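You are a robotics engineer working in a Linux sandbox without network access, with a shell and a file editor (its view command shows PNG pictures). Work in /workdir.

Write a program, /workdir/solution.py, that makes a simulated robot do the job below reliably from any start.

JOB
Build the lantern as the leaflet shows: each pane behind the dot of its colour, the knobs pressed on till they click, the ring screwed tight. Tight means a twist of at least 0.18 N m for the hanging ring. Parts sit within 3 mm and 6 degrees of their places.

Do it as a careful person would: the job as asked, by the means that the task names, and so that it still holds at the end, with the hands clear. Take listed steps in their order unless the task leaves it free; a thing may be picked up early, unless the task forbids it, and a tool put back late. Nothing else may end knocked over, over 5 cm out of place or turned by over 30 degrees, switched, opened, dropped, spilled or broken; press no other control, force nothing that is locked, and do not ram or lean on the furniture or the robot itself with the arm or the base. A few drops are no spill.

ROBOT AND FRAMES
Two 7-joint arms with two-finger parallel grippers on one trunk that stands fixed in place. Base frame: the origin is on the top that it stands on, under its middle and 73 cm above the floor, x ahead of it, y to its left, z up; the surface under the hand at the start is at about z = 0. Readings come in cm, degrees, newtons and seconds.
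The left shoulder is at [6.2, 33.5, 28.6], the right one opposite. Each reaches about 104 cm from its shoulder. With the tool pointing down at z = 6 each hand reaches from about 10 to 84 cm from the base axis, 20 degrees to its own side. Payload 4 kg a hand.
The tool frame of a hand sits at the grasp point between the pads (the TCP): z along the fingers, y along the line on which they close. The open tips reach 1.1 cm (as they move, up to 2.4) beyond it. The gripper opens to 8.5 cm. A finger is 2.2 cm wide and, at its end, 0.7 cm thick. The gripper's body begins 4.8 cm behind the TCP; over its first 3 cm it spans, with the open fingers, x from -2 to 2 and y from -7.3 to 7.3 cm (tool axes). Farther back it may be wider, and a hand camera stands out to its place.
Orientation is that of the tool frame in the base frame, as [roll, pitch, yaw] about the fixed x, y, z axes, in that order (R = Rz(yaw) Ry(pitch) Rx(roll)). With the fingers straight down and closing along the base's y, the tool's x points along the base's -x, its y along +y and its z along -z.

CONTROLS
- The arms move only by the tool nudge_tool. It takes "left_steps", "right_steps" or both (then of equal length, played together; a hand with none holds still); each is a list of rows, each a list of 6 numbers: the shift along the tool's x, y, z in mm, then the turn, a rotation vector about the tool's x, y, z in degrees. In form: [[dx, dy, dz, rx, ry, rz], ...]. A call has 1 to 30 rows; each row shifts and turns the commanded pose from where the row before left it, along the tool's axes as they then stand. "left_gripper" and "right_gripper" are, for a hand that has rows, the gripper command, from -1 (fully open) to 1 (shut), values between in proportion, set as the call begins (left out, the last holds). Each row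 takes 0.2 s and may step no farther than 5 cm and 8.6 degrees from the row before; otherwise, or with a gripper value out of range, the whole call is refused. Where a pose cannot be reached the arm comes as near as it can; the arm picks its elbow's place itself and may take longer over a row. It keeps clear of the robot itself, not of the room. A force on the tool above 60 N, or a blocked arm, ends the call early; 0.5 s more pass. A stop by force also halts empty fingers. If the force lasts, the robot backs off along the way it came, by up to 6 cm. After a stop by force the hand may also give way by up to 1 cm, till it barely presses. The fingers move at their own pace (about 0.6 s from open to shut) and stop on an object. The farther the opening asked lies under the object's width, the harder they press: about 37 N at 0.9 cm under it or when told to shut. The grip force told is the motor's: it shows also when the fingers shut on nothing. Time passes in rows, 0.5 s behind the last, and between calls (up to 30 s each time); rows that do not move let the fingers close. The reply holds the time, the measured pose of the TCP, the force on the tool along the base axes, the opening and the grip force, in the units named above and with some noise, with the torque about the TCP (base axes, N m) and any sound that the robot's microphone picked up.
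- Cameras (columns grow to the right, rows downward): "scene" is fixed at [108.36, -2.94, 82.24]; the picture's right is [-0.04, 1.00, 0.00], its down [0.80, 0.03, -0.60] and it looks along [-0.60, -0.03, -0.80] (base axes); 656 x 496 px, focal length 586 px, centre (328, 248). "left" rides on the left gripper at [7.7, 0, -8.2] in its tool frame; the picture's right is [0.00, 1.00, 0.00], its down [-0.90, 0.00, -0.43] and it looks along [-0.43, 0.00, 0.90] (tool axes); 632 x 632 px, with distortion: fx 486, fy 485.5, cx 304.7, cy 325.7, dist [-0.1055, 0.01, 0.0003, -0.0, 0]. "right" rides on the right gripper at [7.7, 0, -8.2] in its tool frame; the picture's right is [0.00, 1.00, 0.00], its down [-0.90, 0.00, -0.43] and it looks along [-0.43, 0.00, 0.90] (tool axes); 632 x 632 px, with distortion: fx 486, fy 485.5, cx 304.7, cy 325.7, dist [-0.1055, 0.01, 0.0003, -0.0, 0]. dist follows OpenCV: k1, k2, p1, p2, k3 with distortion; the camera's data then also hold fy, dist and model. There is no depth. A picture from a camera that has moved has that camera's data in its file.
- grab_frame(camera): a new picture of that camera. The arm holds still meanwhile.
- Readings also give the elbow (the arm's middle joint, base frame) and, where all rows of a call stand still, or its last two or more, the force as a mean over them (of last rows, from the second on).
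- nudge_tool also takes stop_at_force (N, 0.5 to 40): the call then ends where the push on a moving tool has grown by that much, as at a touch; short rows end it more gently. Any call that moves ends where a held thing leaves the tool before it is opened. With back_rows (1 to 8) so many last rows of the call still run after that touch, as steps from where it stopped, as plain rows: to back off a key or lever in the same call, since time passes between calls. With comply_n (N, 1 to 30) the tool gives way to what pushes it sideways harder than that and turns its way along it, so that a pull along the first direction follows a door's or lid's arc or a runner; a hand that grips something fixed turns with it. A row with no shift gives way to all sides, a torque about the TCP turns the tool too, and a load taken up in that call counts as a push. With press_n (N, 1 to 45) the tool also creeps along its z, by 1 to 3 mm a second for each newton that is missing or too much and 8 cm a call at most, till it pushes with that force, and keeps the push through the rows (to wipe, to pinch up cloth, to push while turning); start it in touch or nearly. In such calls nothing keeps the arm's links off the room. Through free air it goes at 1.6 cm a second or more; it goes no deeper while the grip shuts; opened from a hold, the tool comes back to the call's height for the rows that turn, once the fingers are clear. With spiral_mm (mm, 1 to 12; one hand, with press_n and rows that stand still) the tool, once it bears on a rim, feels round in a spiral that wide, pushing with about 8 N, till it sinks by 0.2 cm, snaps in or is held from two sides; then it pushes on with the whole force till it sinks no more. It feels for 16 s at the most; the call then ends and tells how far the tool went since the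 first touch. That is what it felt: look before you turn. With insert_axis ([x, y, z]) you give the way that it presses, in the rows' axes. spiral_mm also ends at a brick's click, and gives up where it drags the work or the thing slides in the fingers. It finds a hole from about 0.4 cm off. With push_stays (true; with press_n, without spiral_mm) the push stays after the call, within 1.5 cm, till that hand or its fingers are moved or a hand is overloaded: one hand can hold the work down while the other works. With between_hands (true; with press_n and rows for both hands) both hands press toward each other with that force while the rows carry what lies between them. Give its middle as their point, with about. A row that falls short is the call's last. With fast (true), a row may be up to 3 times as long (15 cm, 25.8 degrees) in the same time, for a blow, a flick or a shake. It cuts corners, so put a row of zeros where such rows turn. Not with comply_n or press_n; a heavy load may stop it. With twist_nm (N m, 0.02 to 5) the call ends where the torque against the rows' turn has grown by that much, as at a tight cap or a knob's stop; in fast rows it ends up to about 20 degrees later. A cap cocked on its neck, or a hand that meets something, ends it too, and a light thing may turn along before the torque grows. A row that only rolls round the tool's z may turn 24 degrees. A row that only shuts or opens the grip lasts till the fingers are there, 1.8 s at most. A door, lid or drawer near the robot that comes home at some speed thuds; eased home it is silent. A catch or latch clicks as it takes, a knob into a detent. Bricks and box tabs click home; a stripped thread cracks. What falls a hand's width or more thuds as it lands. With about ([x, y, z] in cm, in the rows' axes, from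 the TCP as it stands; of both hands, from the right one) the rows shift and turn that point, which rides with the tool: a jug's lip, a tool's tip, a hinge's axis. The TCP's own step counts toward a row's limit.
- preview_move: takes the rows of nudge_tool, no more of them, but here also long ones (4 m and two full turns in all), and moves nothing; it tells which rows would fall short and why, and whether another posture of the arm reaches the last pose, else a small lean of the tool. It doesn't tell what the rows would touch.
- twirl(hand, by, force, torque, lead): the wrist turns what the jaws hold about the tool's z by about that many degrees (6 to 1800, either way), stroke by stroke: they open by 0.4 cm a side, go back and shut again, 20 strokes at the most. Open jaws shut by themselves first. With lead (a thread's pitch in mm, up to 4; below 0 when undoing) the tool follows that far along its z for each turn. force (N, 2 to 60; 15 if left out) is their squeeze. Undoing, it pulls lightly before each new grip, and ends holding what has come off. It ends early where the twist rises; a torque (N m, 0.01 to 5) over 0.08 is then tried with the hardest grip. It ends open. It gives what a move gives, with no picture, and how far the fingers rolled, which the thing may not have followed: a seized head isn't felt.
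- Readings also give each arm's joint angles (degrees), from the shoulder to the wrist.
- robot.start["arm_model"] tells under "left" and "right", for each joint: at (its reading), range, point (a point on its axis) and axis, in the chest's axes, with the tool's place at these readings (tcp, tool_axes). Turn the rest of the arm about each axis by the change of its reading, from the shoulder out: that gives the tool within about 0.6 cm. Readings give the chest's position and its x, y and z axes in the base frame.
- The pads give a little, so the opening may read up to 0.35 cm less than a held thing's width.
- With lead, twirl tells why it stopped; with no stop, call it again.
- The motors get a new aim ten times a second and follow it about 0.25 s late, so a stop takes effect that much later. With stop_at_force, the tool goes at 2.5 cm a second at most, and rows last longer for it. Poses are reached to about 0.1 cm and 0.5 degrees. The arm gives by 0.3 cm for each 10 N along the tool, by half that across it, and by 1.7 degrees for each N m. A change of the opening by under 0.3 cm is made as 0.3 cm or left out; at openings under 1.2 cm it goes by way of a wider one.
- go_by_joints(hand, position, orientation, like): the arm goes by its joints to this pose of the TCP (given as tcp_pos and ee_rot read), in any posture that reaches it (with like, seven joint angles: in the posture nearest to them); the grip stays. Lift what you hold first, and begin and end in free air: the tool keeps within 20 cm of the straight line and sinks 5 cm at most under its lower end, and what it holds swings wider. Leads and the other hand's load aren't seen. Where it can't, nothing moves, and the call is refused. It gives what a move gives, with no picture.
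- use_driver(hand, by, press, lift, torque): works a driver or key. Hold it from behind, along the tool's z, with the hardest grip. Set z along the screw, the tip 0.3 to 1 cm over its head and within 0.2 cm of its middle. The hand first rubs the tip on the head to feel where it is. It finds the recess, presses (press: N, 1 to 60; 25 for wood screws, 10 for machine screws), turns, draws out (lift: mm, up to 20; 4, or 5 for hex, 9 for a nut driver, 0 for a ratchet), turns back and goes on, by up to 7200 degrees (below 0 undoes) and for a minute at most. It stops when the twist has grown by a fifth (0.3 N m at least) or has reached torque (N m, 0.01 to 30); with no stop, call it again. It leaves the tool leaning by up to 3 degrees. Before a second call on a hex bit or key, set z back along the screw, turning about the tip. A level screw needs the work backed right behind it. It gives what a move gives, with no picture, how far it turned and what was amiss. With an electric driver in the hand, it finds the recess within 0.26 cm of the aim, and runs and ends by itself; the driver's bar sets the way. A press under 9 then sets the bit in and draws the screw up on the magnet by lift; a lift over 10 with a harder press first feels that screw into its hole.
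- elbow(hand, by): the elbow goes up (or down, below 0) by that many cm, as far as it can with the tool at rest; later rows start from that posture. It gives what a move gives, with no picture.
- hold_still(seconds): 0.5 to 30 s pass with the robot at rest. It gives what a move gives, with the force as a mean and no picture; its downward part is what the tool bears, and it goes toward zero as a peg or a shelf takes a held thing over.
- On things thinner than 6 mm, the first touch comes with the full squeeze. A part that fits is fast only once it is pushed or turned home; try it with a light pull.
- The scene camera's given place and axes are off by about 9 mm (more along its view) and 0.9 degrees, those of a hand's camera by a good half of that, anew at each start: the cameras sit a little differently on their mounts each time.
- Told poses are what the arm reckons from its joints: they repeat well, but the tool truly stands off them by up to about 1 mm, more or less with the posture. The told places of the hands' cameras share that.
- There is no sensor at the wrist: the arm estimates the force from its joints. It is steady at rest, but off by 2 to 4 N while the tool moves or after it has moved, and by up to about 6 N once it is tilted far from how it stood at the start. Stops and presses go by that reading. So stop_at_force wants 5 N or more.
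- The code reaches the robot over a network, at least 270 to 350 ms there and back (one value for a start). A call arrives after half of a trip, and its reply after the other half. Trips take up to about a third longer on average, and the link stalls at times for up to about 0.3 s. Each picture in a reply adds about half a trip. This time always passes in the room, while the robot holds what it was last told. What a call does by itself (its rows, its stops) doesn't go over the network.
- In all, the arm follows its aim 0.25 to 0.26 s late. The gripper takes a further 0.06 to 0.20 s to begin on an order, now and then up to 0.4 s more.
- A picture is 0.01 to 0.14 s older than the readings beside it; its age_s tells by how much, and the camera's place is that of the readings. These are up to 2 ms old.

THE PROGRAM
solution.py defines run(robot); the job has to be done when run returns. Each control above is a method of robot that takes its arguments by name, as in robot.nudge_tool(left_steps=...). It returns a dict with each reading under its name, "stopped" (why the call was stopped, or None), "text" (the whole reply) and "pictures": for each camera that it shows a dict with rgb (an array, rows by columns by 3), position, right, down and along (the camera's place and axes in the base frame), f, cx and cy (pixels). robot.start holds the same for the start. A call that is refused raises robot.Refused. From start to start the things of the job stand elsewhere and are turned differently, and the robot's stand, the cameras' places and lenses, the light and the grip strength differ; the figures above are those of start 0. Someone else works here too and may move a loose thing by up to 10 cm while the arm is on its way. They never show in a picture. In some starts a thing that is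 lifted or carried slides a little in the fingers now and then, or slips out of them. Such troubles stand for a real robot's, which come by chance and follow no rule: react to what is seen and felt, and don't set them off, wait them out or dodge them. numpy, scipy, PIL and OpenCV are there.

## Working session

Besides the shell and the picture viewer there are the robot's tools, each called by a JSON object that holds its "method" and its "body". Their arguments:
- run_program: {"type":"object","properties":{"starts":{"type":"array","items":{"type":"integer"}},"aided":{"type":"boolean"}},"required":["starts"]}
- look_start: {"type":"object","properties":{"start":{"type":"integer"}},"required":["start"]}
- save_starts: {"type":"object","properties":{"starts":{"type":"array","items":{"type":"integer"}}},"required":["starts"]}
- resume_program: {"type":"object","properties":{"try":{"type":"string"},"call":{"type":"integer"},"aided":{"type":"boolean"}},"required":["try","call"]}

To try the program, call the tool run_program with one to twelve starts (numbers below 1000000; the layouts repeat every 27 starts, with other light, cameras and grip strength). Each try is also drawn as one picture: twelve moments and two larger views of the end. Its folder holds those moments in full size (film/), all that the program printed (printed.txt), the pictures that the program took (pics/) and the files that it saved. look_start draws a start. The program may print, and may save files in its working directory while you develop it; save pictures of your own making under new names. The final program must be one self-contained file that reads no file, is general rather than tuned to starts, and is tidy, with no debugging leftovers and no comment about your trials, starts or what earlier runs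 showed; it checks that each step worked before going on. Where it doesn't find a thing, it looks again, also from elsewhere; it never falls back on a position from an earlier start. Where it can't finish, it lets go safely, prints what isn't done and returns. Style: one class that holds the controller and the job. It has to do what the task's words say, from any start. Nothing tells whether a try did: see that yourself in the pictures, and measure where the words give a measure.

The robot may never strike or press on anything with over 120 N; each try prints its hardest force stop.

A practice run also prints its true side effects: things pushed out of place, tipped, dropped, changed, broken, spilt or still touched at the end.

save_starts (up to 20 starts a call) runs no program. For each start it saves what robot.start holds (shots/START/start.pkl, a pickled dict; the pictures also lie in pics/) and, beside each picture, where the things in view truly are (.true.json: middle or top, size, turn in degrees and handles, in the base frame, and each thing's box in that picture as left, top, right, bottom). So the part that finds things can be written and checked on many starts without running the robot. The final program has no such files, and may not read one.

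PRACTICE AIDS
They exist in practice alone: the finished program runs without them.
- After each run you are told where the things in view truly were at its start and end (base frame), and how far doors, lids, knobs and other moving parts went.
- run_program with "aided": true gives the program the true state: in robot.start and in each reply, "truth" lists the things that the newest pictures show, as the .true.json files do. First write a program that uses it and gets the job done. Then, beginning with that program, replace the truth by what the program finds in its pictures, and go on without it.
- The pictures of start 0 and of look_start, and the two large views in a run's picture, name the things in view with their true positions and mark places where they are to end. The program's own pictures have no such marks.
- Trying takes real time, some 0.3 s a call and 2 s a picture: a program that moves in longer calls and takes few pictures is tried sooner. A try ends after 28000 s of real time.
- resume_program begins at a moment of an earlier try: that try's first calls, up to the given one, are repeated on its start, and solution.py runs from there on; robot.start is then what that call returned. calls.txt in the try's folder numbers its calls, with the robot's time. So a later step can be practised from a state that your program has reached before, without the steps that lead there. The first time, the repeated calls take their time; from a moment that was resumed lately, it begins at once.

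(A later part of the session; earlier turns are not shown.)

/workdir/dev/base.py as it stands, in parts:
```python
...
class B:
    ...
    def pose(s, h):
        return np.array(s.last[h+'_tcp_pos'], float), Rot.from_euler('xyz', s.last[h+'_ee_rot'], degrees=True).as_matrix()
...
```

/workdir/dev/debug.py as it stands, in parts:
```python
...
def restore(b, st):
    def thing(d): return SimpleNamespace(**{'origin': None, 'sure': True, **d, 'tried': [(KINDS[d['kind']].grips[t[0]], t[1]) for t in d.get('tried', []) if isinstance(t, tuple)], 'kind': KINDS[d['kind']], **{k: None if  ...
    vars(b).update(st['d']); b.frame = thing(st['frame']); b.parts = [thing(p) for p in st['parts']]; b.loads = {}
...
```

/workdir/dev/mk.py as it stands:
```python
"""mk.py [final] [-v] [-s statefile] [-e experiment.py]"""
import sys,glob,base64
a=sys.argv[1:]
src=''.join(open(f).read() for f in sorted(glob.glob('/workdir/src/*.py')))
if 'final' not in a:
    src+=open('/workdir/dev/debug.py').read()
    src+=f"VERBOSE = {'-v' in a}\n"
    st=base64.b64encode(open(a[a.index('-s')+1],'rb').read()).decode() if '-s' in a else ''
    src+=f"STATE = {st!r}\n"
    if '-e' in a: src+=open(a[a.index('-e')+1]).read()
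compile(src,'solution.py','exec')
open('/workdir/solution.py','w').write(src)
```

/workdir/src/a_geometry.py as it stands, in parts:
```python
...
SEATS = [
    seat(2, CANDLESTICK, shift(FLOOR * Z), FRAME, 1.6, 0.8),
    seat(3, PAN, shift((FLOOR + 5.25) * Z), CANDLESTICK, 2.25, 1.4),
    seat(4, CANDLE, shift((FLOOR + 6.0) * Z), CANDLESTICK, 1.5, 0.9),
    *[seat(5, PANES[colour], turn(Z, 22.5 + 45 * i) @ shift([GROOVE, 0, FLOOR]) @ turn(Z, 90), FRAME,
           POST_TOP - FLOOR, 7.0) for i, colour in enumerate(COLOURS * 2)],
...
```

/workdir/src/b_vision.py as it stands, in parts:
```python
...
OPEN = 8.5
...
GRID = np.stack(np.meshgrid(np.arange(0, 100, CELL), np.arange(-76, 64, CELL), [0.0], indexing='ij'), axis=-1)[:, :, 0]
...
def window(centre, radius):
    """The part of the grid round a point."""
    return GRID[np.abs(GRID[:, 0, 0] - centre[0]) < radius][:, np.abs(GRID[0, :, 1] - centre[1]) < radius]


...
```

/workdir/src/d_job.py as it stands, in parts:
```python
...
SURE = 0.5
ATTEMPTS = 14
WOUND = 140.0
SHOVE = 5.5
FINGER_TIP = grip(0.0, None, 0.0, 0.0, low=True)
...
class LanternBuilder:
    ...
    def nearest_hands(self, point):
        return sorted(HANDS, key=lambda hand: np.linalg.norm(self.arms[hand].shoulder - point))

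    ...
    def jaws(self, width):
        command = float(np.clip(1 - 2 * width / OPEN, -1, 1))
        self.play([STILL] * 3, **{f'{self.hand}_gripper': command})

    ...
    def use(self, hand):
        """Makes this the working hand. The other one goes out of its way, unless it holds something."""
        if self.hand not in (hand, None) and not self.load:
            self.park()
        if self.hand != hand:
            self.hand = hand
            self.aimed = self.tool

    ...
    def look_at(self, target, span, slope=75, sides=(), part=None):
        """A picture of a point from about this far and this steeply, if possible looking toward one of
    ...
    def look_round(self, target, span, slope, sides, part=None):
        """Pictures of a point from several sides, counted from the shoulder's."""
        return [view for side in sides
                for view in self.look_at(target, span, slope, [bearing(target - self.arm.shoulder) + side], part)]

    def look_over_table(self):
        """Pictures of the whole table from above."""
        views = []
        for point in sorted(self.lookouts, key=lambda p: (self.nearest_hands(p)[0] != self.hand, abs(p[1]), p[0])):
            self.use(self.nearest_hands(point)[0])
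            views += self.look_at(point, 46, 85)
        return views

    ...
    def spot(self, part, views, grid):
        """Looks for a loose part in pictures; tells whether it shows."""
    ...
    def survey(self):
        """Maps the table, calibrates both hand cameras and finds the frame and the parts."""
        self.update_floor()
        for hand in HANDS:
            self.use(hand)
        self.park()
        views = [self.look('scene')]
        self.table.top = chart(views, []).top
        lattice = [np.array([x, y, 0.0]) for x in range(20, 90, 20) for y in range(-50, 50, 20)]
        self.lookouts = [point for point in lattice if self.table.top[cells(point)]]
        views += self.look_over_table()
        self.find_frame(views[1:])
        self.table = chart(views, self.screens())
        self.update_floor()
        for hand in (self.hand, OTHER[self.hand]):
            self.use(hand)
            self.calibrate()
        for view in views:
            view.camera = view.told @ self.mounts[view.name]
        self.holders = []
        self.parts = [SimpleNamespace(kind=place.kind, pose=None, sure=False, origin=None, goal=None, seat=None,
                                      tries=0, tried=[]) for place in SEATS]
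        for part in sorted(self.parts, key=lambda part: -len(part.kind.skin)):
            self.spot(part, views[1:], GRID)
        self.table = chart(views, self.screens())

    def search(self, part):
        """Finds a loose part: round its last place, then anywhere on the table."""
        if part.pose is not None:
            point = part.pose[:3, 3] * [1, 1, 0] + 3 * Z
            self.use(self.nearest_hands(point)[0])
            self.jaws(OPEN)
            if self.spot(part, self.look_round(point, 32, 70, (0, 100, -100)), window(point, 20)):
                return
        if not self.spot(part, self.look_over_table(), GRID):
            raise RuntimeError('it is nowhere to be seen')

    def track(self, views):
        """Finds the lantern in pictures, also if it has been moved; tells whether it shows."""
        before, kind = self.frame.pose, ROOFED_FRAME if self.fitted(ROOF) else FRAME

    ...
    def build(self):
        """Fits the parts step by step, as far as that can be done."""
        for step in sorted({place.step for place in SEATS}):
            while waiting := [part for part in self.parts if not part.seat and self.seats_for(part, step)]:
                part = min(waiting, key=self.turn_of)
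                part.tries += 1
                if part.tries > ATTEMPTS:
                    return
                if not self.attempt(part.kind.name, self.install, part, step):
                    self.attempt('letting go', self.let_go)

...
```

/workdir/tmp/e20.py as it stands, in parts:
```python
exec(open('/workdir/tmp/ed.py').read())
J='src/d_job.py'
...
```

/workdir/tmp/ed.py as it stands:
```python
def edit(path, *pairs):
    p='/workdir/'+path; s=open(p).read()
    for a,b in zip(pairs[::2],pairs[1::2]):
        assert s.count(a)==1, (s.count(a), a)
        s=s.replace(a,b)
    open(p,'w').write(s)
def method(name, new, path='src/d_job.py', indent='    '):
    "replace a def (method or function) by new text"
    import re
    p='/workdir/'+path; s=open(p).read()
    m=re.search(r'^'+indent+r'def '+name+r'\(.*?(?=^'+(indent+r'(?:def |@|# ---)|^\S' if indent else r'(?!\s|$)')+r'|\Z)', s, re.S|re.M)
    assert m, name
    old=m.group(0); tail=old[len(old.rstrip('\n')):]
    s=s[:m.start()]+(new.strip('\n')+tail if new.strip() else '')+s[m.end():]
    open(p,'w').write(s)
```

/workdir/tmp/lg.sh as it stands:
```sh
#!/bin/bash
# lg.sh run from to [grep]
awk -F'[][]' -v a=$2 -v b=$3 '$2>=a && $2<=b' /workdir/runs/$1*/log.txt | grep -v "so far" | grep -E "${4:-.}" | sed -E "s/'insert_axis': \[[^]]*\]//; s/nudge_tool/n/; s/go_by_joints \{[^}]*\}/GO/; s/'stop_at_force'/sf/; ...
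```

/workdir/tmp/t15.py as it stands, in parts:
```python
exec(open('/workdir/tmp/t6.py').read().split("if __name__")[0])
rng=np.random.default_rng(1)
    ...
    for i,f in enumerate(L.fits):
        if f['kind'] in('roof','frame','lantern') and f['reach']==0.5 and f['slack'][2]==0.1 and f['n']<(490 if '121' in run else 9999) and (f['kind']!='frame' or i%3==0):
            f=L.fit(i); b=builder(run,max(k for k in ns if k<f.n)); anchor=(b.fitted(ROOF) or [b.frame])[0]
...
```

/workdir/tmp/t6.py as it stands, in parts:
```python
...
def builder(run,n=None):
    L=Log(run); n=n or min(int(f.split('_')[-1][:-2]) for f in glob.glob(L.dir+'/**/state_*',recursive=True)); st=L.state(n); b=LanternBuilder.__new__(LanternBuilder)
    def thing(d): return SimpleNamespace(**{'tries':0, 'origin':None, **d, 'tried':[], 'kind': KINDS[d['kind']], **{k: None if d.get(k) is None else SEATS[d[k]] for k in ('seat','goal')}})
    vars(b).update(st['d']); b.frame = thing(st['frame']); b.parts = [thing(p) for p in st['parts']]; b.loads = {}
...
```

```bash
cd /workdir && ls runs | tail -3 && W=200 bash tmp/lg.sh 025_start121 680 720 "plan|PRINT|fit#|clasp|FORCE|TEXT|spot" | head -50; grep -h "TEXT\|twist_borne" runs/025_*/log.txt | cut -c1-100
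```

```text
024_start120
024_start121
025_start121
[684] fit#28 knob v[684] q 0.79 d [ 0.02 0.02 -0. ] [-0. -0. 3.5] -> (53.57 -4.18 1.80 tilt 0.0 yaw -18.4 ax 92)
[684] fit#29 knob v[684] q 0.79 d [ 0. 0.01 -0. ] [-0. 0. 8.9] -> (53.57 -4.17 1.80 tilt 0.0 yaw -9.6 ax 92)
[689] fit#30 knob v[684 689] q 0.87 d [ 0.01 -0.06 -0.02] [-0.8 -2.2 8.3] -> (53.58 -4.23 1.78 tilt 2.3 yaw -13.6 ax 163)
[689] fit#31 knob v[684 689] q 0.86 d [ 0.02 0. -0.01] [-0. -0. -1.6] -> (53.56 -4.21 1.79 tilt 0.0 yaw -15.2 ax 155)
[691] n {sf: 7.0} t 1762.1 [54.59 -4.49 5.03] [180.0 15.3 -15.1] F [-0.3 -3.0 3.5] T [0.58 0.04 -0.22] w 3.08 stopped in row 7 (right hand): FORCE
[693] PRINT knob: the fingers met something
[706] = spot knob True (43.97 -10.44 1.80 tilt 0.0 yaw -18.8 ax -3) q 0.84 
[706] = plan knob cost 2.97 right h 1.15 hold [ 0.3 -0. 3.29] axis [-0.26 -0. -0.97] 
[711] fit#60 knob v[711] q 0.78 d [-0.03 0.02 -0. ] [ 0. -0. 3.4] -> (43.94 -10.42 1.80 tilt 0.0 yaw -15.4 ax -174)
[711] fit#61 knob v[711] q 0.78 d [-0. 0. -0.] [ 0. -0. 3.1] -> (43.94 -10.42 1.80 tilt 0.0 yaw -12.2 ax -175)
[716] fit#62 knob v[711 716] q 0.86 d [ 0.01 -0.02 -0.01] [-1.5 0.2 5.6] -> (43.95 -10.43 1.79 tilt 1.6 yaw -13.3 ax 85)
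[716] fit#63 knob v[711 716] q 0.87 d [ 0. -0.01 0. ] [-0. -0. 1.8] -> (43.96 -10.41 1.80 tilt 0.0 yaw -11.5 ax 91)
[719] = clasp knob width 1.48 hold [0.29 0. 3.45] 
[741]   TEXT heard: snap
[790]   TEXT heard: snap
[826]   TEXT heard: snap
[983]   = twist_borne  0.53 [0.1s cpu, sim 2586.6, real 3304]
[990]   = twist_borne  0.53 [0.0s cpu, sim 2597.4, real 3330]
```

View /workdir/runs/025_start121/film.png

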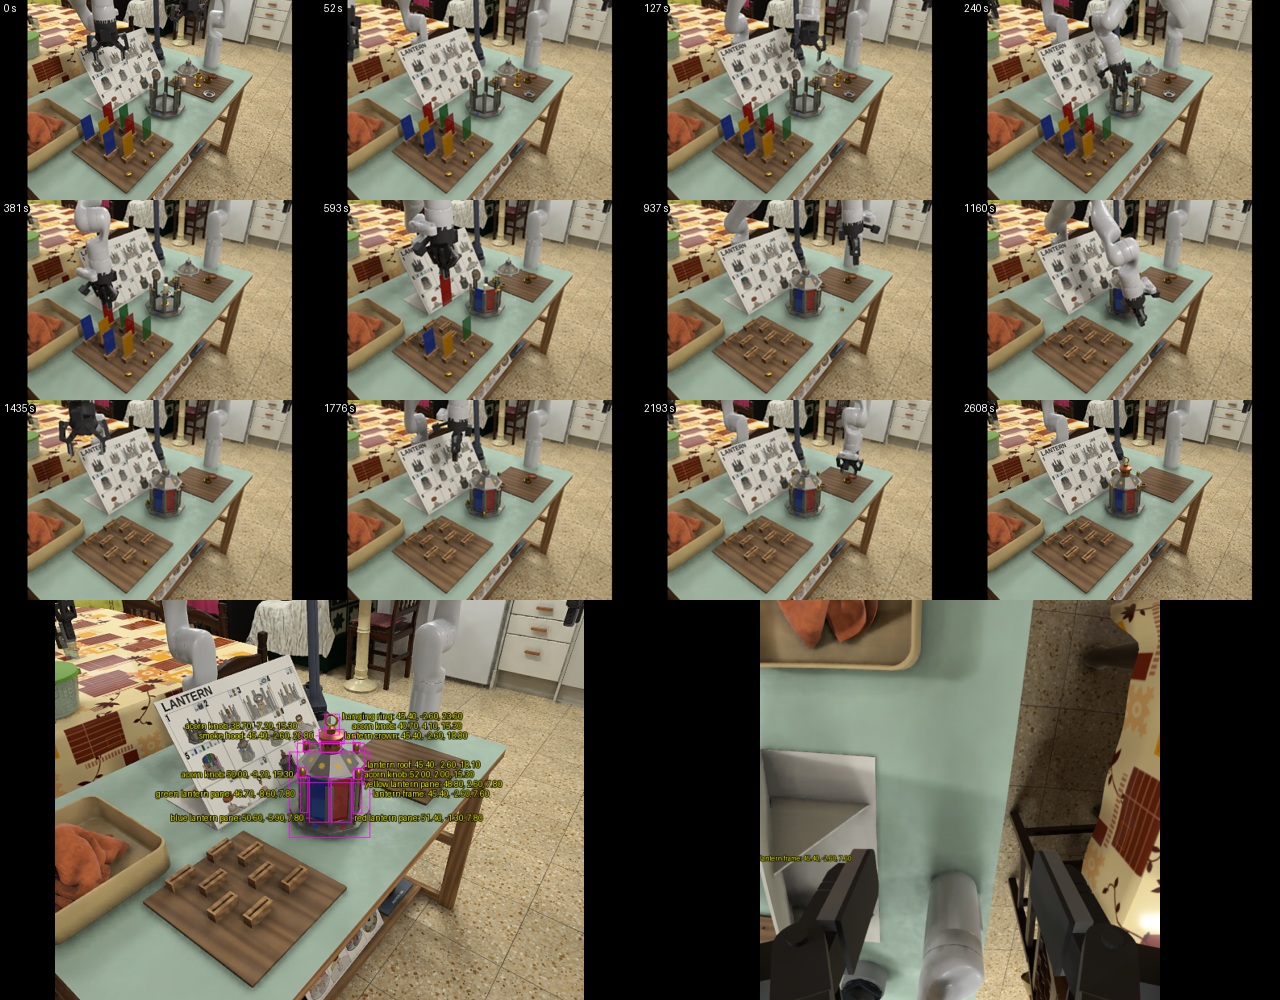

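```bash
cd /workdir && cat > tmp/e.py <<'EOF'
exec(open('/workdir/tmp/ed.py').read())
edit('src/d_job.py',
'''    def look_over_table(self):''','''    def look_over_table(self, slope=85):''',
'''self.look_at(point, 46, 85)''','''self.look_at(point, 46, slope)''')
method('search','''
    def search(self, part):
        """Finds a loose part: round its last place, then anywhere on the table. Each search that fails is
        followed by one from other sides."""
        if part.pose is not None:
            point, sides = part.pose[:3, 3] * [1, 1, 0] + 3 * Z, np.array([0, 100, -100]) + 50 * part.misses
            self.use(self.nearest_hands(point)[0])
            self.jaws(OPEN)
            if self.spot(part, self.look_round(point, 32, 70 - 5 * part.misses, sides), window(point, 20)):
                return
        if not self.spot(part, self.look_over_table(85 - 8 * part.misses), GRID):
            part.misses += 1
            raise RuntimeError('it is nowhere to be seen')
''')
edit('src/d_job.py','tries=0, tried=[]) for place in SEATS]','tries=0, misses=0, tried=[]) for place in SEATS]',
'if part.tries > ATTEMPTS:','if part.tries > ATTEMPTS or part.misses >= SEARCHES:',
'ATTEMPTS = 14\n','ATTEMPTS = 14\nSEARCHES = 5\n')
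edit('dev/debug.py',"{'origin': None, 'sure': True, **d,","{'origin': None, 'sure': True, 'misses': 0, **d,")
edit('tmp/t6.py',"{'tries':0, 'origin':None,","{'tries':0, 'misses':0, 'origin':None,")
EOF
python3 tmp/e.py; sed -i "s/(f\['kind'\]!='frame' or i%3==0)/(f['kind']=='frame' and i%2==0 if os.environ.get('FR') else f['kind']!='frame')/" tmp/t15.py; (FR=1 timeout 500 python3 tmp/t15.py 024_start112 > tmp/o1.txt 2>&1 &  FR=1 timeout 500 python3 tmp/t15.py 024_start115 > tmp/o2.txt 2>&1; wait); cat tmp/o1.txt tmp/o2.txt; python3 dev/mk.py -v
```

```text
024_start112 [(('frame', 0.6, 3, 'ok'), 24), (('frame', 8, 15, 'ok'), 24), (('frame', 8, 40, 'ok'), 24)] 0.5s
024_start115 [(('frame', 0.6, 3, 'ok'), 12), (('frame', 8, 15, 'ok'), 12), (('frame', 8, 40, 'ok'), 12)] 1.0s
```

```bash
cd /workdir && ls && wc -l src/*.py solution.py && cat dev/mk.py && ls runs | tail -20
```

```text
dev
pics
runs
shots
solution.py
src
start0
tmp
   344 src/a_geometry.py
   340 src/b_vision.py
   119 src/c_arm.py
  1055 src/d_job.py
  1967 solution.py
  3825 total
"""mk.py [final] [-v] [-s statefile] [-e experiment.py]"""
import sys,glob,base64
a=sys.argv[1:]
src=''.join(open(f).read() for f in sorted(glob.glob('/workdir/src/*.py')))
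if 'final' not in a:
    src+=open('/workdir/dev/debug.py').read()
    src+=f"VERBOSE = {'-v' in a}\n"
    st=base64.b64encode(open(a[a.index('-s')+1],'rb').read()).decode() if '-s' in a else ''
    src+=f"STATE = {st!r}\n"
    if '-e' in a: src+=open(a[a.index('-e')+1]).read()
compile(src,'solution.py','exec')
open('/workdir/solution.py','w').write(src)
023_start26
023_start55
023_start56
023_start57
023_start66
023_start78
023_start87
024_start108
024_start109
024_start110
024_start111
024_start112
024_start113
024_start114
024_start115
024_start116
024_start117
024_start120
024_start121
025_start121
```

```bash
cd /workdir && sed -n 1,420p src/d_job.py
```

```text
# ---------------------------------------------------------------- the job

TOUCH = 7.0
SURE = 0.5
ATTEMPTS = 14
SEARCHES = 5
WOUND = 140.0
SHOVE = 5.5
FINGER_TIP = grip(0.0, None, 0.0, 0.0, low=True)
LEANS = (0, 15, -15, 30, -30, 45, -45, 60, -60)


class LanternBuilder:
    """Finds the parts, fits them in the leaflet's order and checks each one. A step that goes wrong
    raises RuntimeError and is begun again from a new look."""

    def __init__(self, robot):
        self.robot, self.reading = robot, robot.start
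        self.arms = {hand: read_arm(robot.start, hand) for hand in HANDS}
        self.mounts = {camera: np.eye(4) for camera in (*HANDS, 'scene')}
        self.gains = {camera: np.full(3, 1 / 160, np.float32) for camera in self.mounts}
        self.hand = self.aimed = None
        self.table = SimpleNamespace(heights=np.full(GRID.shape[:2], 26.0))
        self.lookouts = []
        self.frame = None
        self.parts, self.holders = [], []
        self.loads = {}
        self.clicked = False
        self.doubts = []

    # ------------------------------------------------------------ what is where

    @property
    def arm(self):
        return self.arms[self.hand]

    @property
    def tool(self):
        return self.tool_of(self.hand)

    @property
    def load(self):
        return self.loads.get(self.hand)

    @property
    def width(self):
        return self.reading[f'{self.hand}_grip_width']

    @property
    def joints(self):
        return np.array(self.reading[f'{self.hand}_joint angles'])

    def tool_of(self, hand):
        pose = shift(self.reading[f'{hand}_tcp_pos'])
        pose[:3, :3] = Rotation.from_euler('xyz', self.reading[f'{hand}_ee_rot'], degrees=True).as_matrix()
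        return pose

    def fitted(self, kind=None):
        """The frame and the parts that sit in it, or those of one kind."""
        things = [self.frame] + [part for part in self.parts if part.seat] if self.frame else []
        return [thing for thing in things if kind is None or thing.kind is kind]

    def screens(self, *but):
        """The known things as (shape, pose) pairs, among them the other hand while it holds something."""
        for hand, load in self.loads.items():
            load.part.pose = self.tool_of(hand) @ load.hold
        things = [thing for thing in [self.frame, *self.parts] if thing and all(thing is not other for other in but)]
        return ([(thing.kind, thing.pose) for thing in things if thing.pose is not None]
                + [(HOLDER, pose) for pose in self.holders]
                + [(gripper(load.width), self.tool_of(hand)) for hand, load in self.loads.items() if hand != self.hand])

    def obstacles(self, but=None):
        """Points that cover the known things."""
        return np.vstack([np.zeros((0, 3))] + [carry(pose, thing.skin) for thing, pose in self.screens(but)])

    def lantern_top(self):
        return max((carry(thing.pose, thing.kind.corners)[:, 2].max() for thing in self.fitted()), default=PIN_TOP)

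    def update_floor(self):
        """Tells the arms how high their links have to stay over each place."""
        heights, points = self.table.heights.astype(np.float32), self.obstacles()
        np.maximum.at(heights, cells(points), points[:, 2])
        for arm in self.arms.values():
            arm.floor = cv2.dilate(heights, disc(4.5)) + LINK_RADIUS

    def nearest_hands(self, point):
        return sorted(HANDS, key=lambda hand: np.linalg.norm(self.arms[hand].shoulder - point))

    # ------------------------------------------------------------ moving

    def call(self, control, **arguments):
        try:
            self.reading = getattr(self.robot, control)(**arguments)
        except self.robot.Refused as refusal:
            raise RuntimeError(f'a move was refused: {refusal}') from refusal
        sounds = self.reading['text'].partition('heard')[2].partition('\n')[0]
        self.clicked |= 'snap' in sounds or 'click' in sounds
        return self.reading['stopped']

    def play(self, rows, **options):
        """Plays rows with the working hand; returns why they stopped early, if they did."""
        for first in range(0, len(rows), 30):
            if self.call('nudge_tool', **{f'{self.hand}_steps': rows[first:first + 30]}, **options):
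                break
        return self.reading['stopped']

    def glide(self, goal, pace, **options):
        """Moves straight toward a pose, keeping track of where the hand is told to be; tells whether
        the move was stopped."""
        offset = goal[:3, 3] - self.aimed[:3, 3]
        stopped = self.play(rows_between(self.aimed, goal, pace), **options)
        if stopped:
            goal = between(self.aimed, goal, (self.tool - self.aimed)[:3, 3] @ offset / (offset @ offset + 1e-9))
        astray = distance(goal, self.tool) > 0.4 or np.linalg.norm(difference(goal, self.tool)[1]) > 2
        self.aimed = self.tool if astray else goal
        return bool(stopped)

    def feel(self, goal, force=TOUCH, pace=0.5):
        """Moves straight toward a pose until something resists; tells whether something did."""
        return self.glide(goal, pace, stop_at_force=force) or 'leant on' in self.reading['text']

    def move(self, goal, guarded=False):
        """Moves straight to a pose where nothing should be in the way."""
        if self.feel(goal, 10, 1.5) if guarded else self.glide(goal, 2.0):
            raise RuntimeError(f'something is in the way: {self.reading["stopped"] or "the arm touches it"}')

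    def jaws(self, width):
        command = float(np.clip(1 - 2 * width / OPEN, -1, 1))
        self.play([STILL] * 3, **{f'{self.hand}_gripper': command})

    def carried(self):
        """The hand and its load as (shape, pose in the tool frame) pairs."""
        return [(gripper(self.width), np.eye(4))] + ([(self.load.part.kind, self.load.hold)] if self.load else [])

    def way_up(self, arm, tool, height, shapes):
        """Two poses that take shapes from a tool pose up to a height: straight up as far as the arm
        goes, then in toward the shoulder. None if it cannot."""
        rise = max(0, height - min(carry(tool @ hold, thing.corners)[:, 2].min() for thing, hold in shapes))
        inward = -unit(wrist_from_shoulder(arm, tool) * [1, 1, 0])
        straight = (raised(tool, step) for step in np.linspace(rise, 0, math.ceil(rise / 2) + 1))
        pulled = (moved(tool, rise * Z + pull * inward) for pull in (0, 2, -2, 4, -4, 6, 8, 11, 14, 18, 23, 30))
        way = [next((pose for pose in poses if solve(arm, pose) is not None), None) for poses in (straight, pulled)]
        return None if way[1] is None else [tool if way[0] is None else way[0], way[1]]

    def is_clear(self, poses, shapes, points, margin):
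        return all(gap(thing, pose @ hold, points) > margin and headroom(thing, pose @ hold, self.table.heights) > margin
                   for pose in poses for thing, hold in shapes)

    def check_reach(self, goal):
        if solve(self.arm, goal) is None:
            raise RuntimeError('it is out of reach')

    def route(self, goal):
        """The lowest ways up from here and from a goal between which the joints can swing freely."""
        shapes, points = self.carried(), self.obstacles(self.load and self.load.part)
        for height in np.arange(self.lantern_top() + 3, 45, 4):
            up, down = (self.way_up(self.arm, pose, height, shapes) for pose in (self.aimed, goal))
            if up and down:
                ends = solve(self.arm, up[1]), solve(self.arm, down[1])
                swing = [forward(self.arm, joints) for joints in np.linspace(*ends, 16)]
                if (all(links_clear(self.arm, joints) for _, _, joints in swing)
                        and self.is_clear([tool for tool, _, _ in swing], shapes, points, 2.0)):
                    return up, down
        raise RuntimeError('there is no free way for the arm')

    def swing(self, goal, joints, halvings=3):
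        """Goes to a pose by the joints; a swing that is refused as too wide is made in halves."""
        rotation = Rotation.from_matrix(goal[:3, :3]).as_euler('xyz', degrees=True)
        try:
            stopped = self.call('go_by_joints', hand=self.hand, position=goal[:3, 3].tolist(),
                                orientation=rotation.tolist(), like=joints.tolist())
        except RuntimeError:
            if not halvings:
                raise
            halfway = (self.joints + joints) / 2
            self.swing(forward(self.arm, halfway)[0], halfway, halvings - 1)
            self.swing(goal, joints, halvings - 1)
        else:
            self.aimed = self.tool if stopped else goal
            if stopped:
                raise RuntimeError(f'a swing was cut short: {stopped}')

    def travel(self, goal, width=None):
        """Takes the hand over everything to a pose; width is the opening with which it comes down."""
        self.check_reach(goal)
        up, down = self.route(goal)
        for pose in up:
            if distance(self.tool, pose) > 0.5:
                self.move(pose)
        self.swing(down[1], solve(self.arm, down[1]))
        if width is not None:
            self.jaws(width)
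        for pose in (down[0], goal):
            if distance(self.tool, pose) > 0.5:
                self.move(pose, guarded=True)

    def park(self):
        side = np.sign(self.arm.shoulder[1])
        place = self.arm.shoulder * [1, 1, 0] + 33 * heading(42 * side) + 40 * Z
        self.travel(pose_of(place, heading(42 * side - 90), -Z))

    def use(self, hand):
        """Makes this the working hand. The other one goes out of its way, unless it holds something."""
        if self.hand not in (hand, None) and not self.load:
            self.park()
        if self.hand != hand:
            self.hand = hand
            self.aimed = self.tool

    # ------------------------------------------------------------ looking

    def look(self, camera=None):
        camera = camera or self.hand
        picture = self.robot.grab_frame(camera=camera)['pictures'][camera]
        colour = table_colour(picture['rgb'])
        if colour is not None:
            self.gains[camera] = TABLE_TINT / colour
        told = pose_of(picture['position'], np.array(picture['down'], float), picture['along'])
        return SimpleNamespace(
            name=camera, rgb=picture['rgb'], gain=self.gains[camera], told=told, camera=told @ self.mounts[camera],
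            focus=np.array([picture['f'], picture.get('fy', picture['f'])]), maps={},
            centre=np.array([picture['cx'], picture['cy']]), distortion=picture.get('dist', [0] * 5),
            screens=[(gripper(self.width).front, self.tool)] if camera == self.hand else [])

    def shown(self, thing, tool):
        """The share of a thing that the hand's camera would see with the tool at a pose."""
        camera, points = tool @ CAMERA_MOUNT, carry(thing.pose, [point for _, point in thing.kind.core])
        rays, local = np.linspace(camera[:3, 3], points, 30), carry(inverse(camera), points)
        hidden = np.abs(local[:, :2]).max(axis=1) > 0.62 * local[:, 2]
        hidden |= np.any(rays[..., 2] < self.table.heights[cells(rays)] - 2, axis=0)
        riders = [(gripper(self.width).front, np.eye(4))] + self.carried()[1:]
        others = self.screens(thing, self.load and self.load.part)
        for screen, pose in others + [(rider, tool @ hold) for rider, hold in riders]:
            hidden |= behind(screen.body, carry(inverse(pose), camera[:3, 3]), carry(inverse(pose), points))
        return 1 - hidden.mean()

    def look_at(self, target, span, slope=75, sides=(), part=None):
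        """A picture of a point from about this far and this steeply, if possible looking toward one of
        sides and with nothing in front of the part that is there."""
        options, points = [], self.obstacles(self.load and self.load.part)
        for pitch, yaw in itertools.product((slope, slope - 15, slope + 15), range(0, 360, 20)):
            along = math.cos(math.radians(pitch)) * heading(yaw) - math.sin(math.radians(pitch)) * Z
            tool = pose_of(target - span * along, heading(yaw), along) @ inverse(CAMERA_MOUNT)
            cost = strain(self.arm, tool)
            if cost < math.inf and self.is_clear([tool], self.carried(), points, 2.5):
                swing = np.abs(solve(self.arm, tool) - self.joints).max()
                detour = min((angle(heading(yaw), heading(side)) + swing / 8 for side in sides), default=swing)
                hidden = 1 - self.shown(part, tool) if part else 0
                options.append((cost + abs(pitch - slope) / 20 + detour / 90 + 3 * hidden, tool))
        if not options:
            return []
        self.travel(min(options, key=lambda option: option[0])[1])
        return [self.look()]

    def look_round(self, target, span, slope, sides, part=None):
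        """Pictures of a point from several sides, counted from the shoulder's."""
        return [view for side in sides
                for view in self.look_at(target, span, slope, [bearing(target - self.arm.shoulder) + side], part)]

    def look_over_table(self, slope=85):
        """Pictures of the whole table from above."""
        views = []
        for point in sorted(self.lookouts, key=lambda p: (self.nearest_hands(p)[0] != self.hand, abs(p[1]), p[0])):
            self.use(self.nearest_hands(point)[0])
            views += self.look_at(point, 46, slope)
        return views

    def calibrate(self):
        """Finds how the working hand's camera sits on its mount, from pictures of the frame."""
        for _ in range(3):
            middle = self.frame.pose[:3, 3] + 7 * Z
            views = (self.look_round(middle, 28, 85, (120,)) + self.look_round(middle, 36, 55, (60, 0, -60))
                     + self.look_round(middle, 27, 70, (-120, 180)))
            found = [(view, *self.sight_frame(view)) for view in views]
            found = [(view, pose) for view, pose, quality in found if quality > SURE]
            if len(found) < 4:
                self.find_frame(self.look_over_table())
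                continue
            base = levelled(found[-1][1], 0)
            matches = [match_edges(view, FRAME, pose, 0.1, []) for view, pose in found]

            def errors(values):
                mount, pose = shift(values[:3]) @ turn(values[3:6]), moved(base, values[6:9], values[9:])
                return [misfit(match, pose, match.view.told @ mount) for match in matches]

            values = np.zeros(12)
            for scale in (50, 10, 3, 1.5):
                values = robust_fit(lambda v: np.concatenate(errors(v)), np.concatenate([m.weight for m in matches]),
                                    values, (0.6, 0.6, 0.6, 0.6, 0.6, 0.6, 2, 2, 0.03, 0.1, 0.1, 5), scale)
            self.frame.pose = levelled(moved(base, values[6:9], values[9:]), 0)
            if all(np.average(np.abs(e), weights=m.weight) < 2.0 for e, m in zip(errors(values), matches)):
                self.mounts[self.hand] = shift(values[:3]) @ turn(values[3:6])
                return views
        raise RuntimeError(f'the {self.hand} camera could not be calibrated')

    def sight_frame(self, view):
        """The frame's pose as a single picture of a camera that may sit askew shows it."""
        grid = window(self.frame.pose[:3, 3], 15) if self.frame else GRID
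        poses = guesses(layers([view], grid, []), grid, FRAME, self.table.top[cells(grid)], (0.0,))[:3]
        pose, quality = max((fit([view], FRAME, pose, (1, 1, 1, 1, 1, 5), []) for pose in poses),
                            key=lambda found: found[1], default=(None, 0.0))
        return (nearest_alike(FRAME, pose, self.frame.pose) if self.frame and quality else pose), quality

    def find_frame(self, views):
        self.frame = None
        pose, quality = max(map(self.sight_frame, views), key=lambda found: found[1], default=(None, 0.0))
        if quality < SURE:
            raise RuntimeError('the frame is nowhere to be seen')
        self.frame = SimpleNamespace(kind=FRAME, pose=levelled(pose, 0), seat=None, sure=True)

    def spot(self, part, views, grid):
        """Looks for a loose part in pictures; tells whether it shows."""
        region = (self.table.top & (self.table.heights < 2))[cells(grid)]
        fallen = part.tries > 0
        screens = [(CAGE if fallen and thing is FRAME else thing, pose) for thing, pose in self.screens(part)]
        pose, quality = detect(views, part.kind, grid, region, screens, fallen) if views else (None, 0.0)
        part.sure = quality > SURE
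        if part.sure:
            part.pose = pose
            if part.kind.holder is HOLDER and tilt(pose) < 5 and pose[2, 3] < BOARD + 0.4:
                self.holders.append(pose)
        return part.sure

    def survey(self):
        """Maps the table, calibrates both hand cameras and finds the frame and the parts."""
        self.update_floor()
        for hand in HANDS:
            self.use(hand)
        self.park()
        views = [self.look('scene')]
        self.table.top = chart(views, []).top
        lattice = [np.array([x, y, 0.0]) for x in range(20, 90, 20) for y in range(-50, 50, 20)]
        self.lookouts = [point for point in lattice if self.table.top[cells(point)]]
        views += self.look_over_table()
        self.find_frame(views[1:])
        self.table = chart(views, self.screens())
        self.update_floor()
        for hand in (self.hand, OTHER[self.hand]):
            self.use(hand)
            self.calibrate()
        for view in views:
            view.camera = view.told @ self.mounts[view.name]
        self.holders = []
        self.parts = [SimpleNamespace(kind=place.kind, pose=None, sure=False, origin=None, goal=None, seat=None,
                                      tries=0, misses=0, tried=[]) for place in SEATS]
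        for part in sorted(self.parts, key=lambda part: -len(part.kind.skin)):
            self.spot(part, views[1:], GRID)
        self.table = chart(views, self.screens())

    def search(self, part):
        """Finds a loose part: round its last place, then anywhere on the table. Each search that fails is
        followed by one from other sides."""
        if part.pose is not None:
            point, sides = part.pose[:3, 3] * [1, 1, 0] + 3 * Z, np.array([0, 100, -100]) + 50 * part.misses
            self.use(self.nearest_hands(point)[0])
            self.jaws(OPEN)
            if self.spot(part, self.look_round(point, 32, 70 - 5 * part.misses, sides), window(point, 20)):
                return
        if not self.spot(part, self.look_over_table(85 - 8 * part.misses), GRID):
            part.misses += 1
            raise RuntimeError('it is nowhere to be seen')

    def track(self, views):
        """Finds the lantern in pictures, also if it has been moved; tells whether it shows."""
        before, kind = self.frame.pose, ROOFED_FRAME if self.fitted(ROOF) else FRAME

        def screens(pose, *kinds_left_out):
            return self.screens(*self.fitted()) + [(thing.kind, pose @ inverse(before) @ thing.pose)
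                                                   for thing in self.fitted() if thing.kind not in kinds_left_out]

        def fit_from(pose):
            return fit(views, kind, pose, (1, 1, 0.1, 0.15, 0.15, 5), screens(pose, FRAME, ROOF), reach=0.5)

        def turned_right(pose):
            """The eight sides look alike but for the dots and the pins."""
            turns = [nearest_alike(FRAME, pose @ turn(Z, yaw), before) for yaw in (0, 45, 90, 135)]
            return max(turns, key=lambda pose: agreement(views, FRAME, pose, screens(pose, FRAME), doubt=60)
                       - angle(pose[:3, 0], before[:3, 0]) / 500)

        pose, quality = fit_from(levelled(before, 0))
        if quality < SURE:
            grid = window(before[:3, 3], 25)
            layer = layers(views, grid, [(self.load.part.kind, self.load.part.pose)] if self.load else [])
            for guess in guesses(layer, grid, kind, np.linalg.norm(grid - before[:3, 3], axis=-1) < 13, (0.0,))[:4]:
                guess = fit_from(turned_right(fit_from(guess)[0]))[0]
                borne = agreement(views, kind, guess, screens(guess, FRAME, ROOF), doubt=60)
                if borne > quality + 0.1:
                    pose, quality = guess, borne
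        self.frame.sure = quality > 0.35
        if self.frame.sure:
            for thing in self.fitted():
                thing.pose = pose @ inverse(before) @ thing.pose
        return self.frame.sure

    def find_lantern(self):
        for side in (0, 90, -90, 180):
            if self.track(self.look_round(self.frame.pose[:3, 3] + 10 * Z, 42, 75, (side,)) or [self.look()]):
                return
        raise RuntimeError('the lantern is nowhere to be seen')

    def holding(self):
        return bool(self.load) and self.width > self.load.width - 0.18

    def check_hold(self, view):
        """Measures how the load sits in the fingers, which may have let it slide or swing. Of a pane that
        is held by its faces the camera sees only the edge, which does not tell a slide."""
        part, tool = self.load.part, self.tool
        if not self.holding():
            raise RuntimeError('it has slipped out of the fingers')
        screens = self.screens(part)
        pads = tool @ shift((finger_reach(self.load.width) - 0.8) * Z)
        across, _, along = 0.05 + 0.4 * np.abs(tool[2, :3])
        firm = fit([view], part.kind, part.pose, (0.002, 0.04, 0.002, 0.25, 0.01, 0.5), screens, pads, 0.2)
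        slid = fit([view], part.kind, firm[0], (across, 0.02, along, 0.1, 2, 0.3), screens, pads)
        edge_on = part.kind in PANES.values() and self.load.way.closing is Y
        has_slid = not edge_on and slid[1] > max(firm[1] + 0.1, 0.55) and distance(slid[0], firm[0]) > 0.3
        pose, quality = slid if has_slid else firm
        if quality > 0.3:
```

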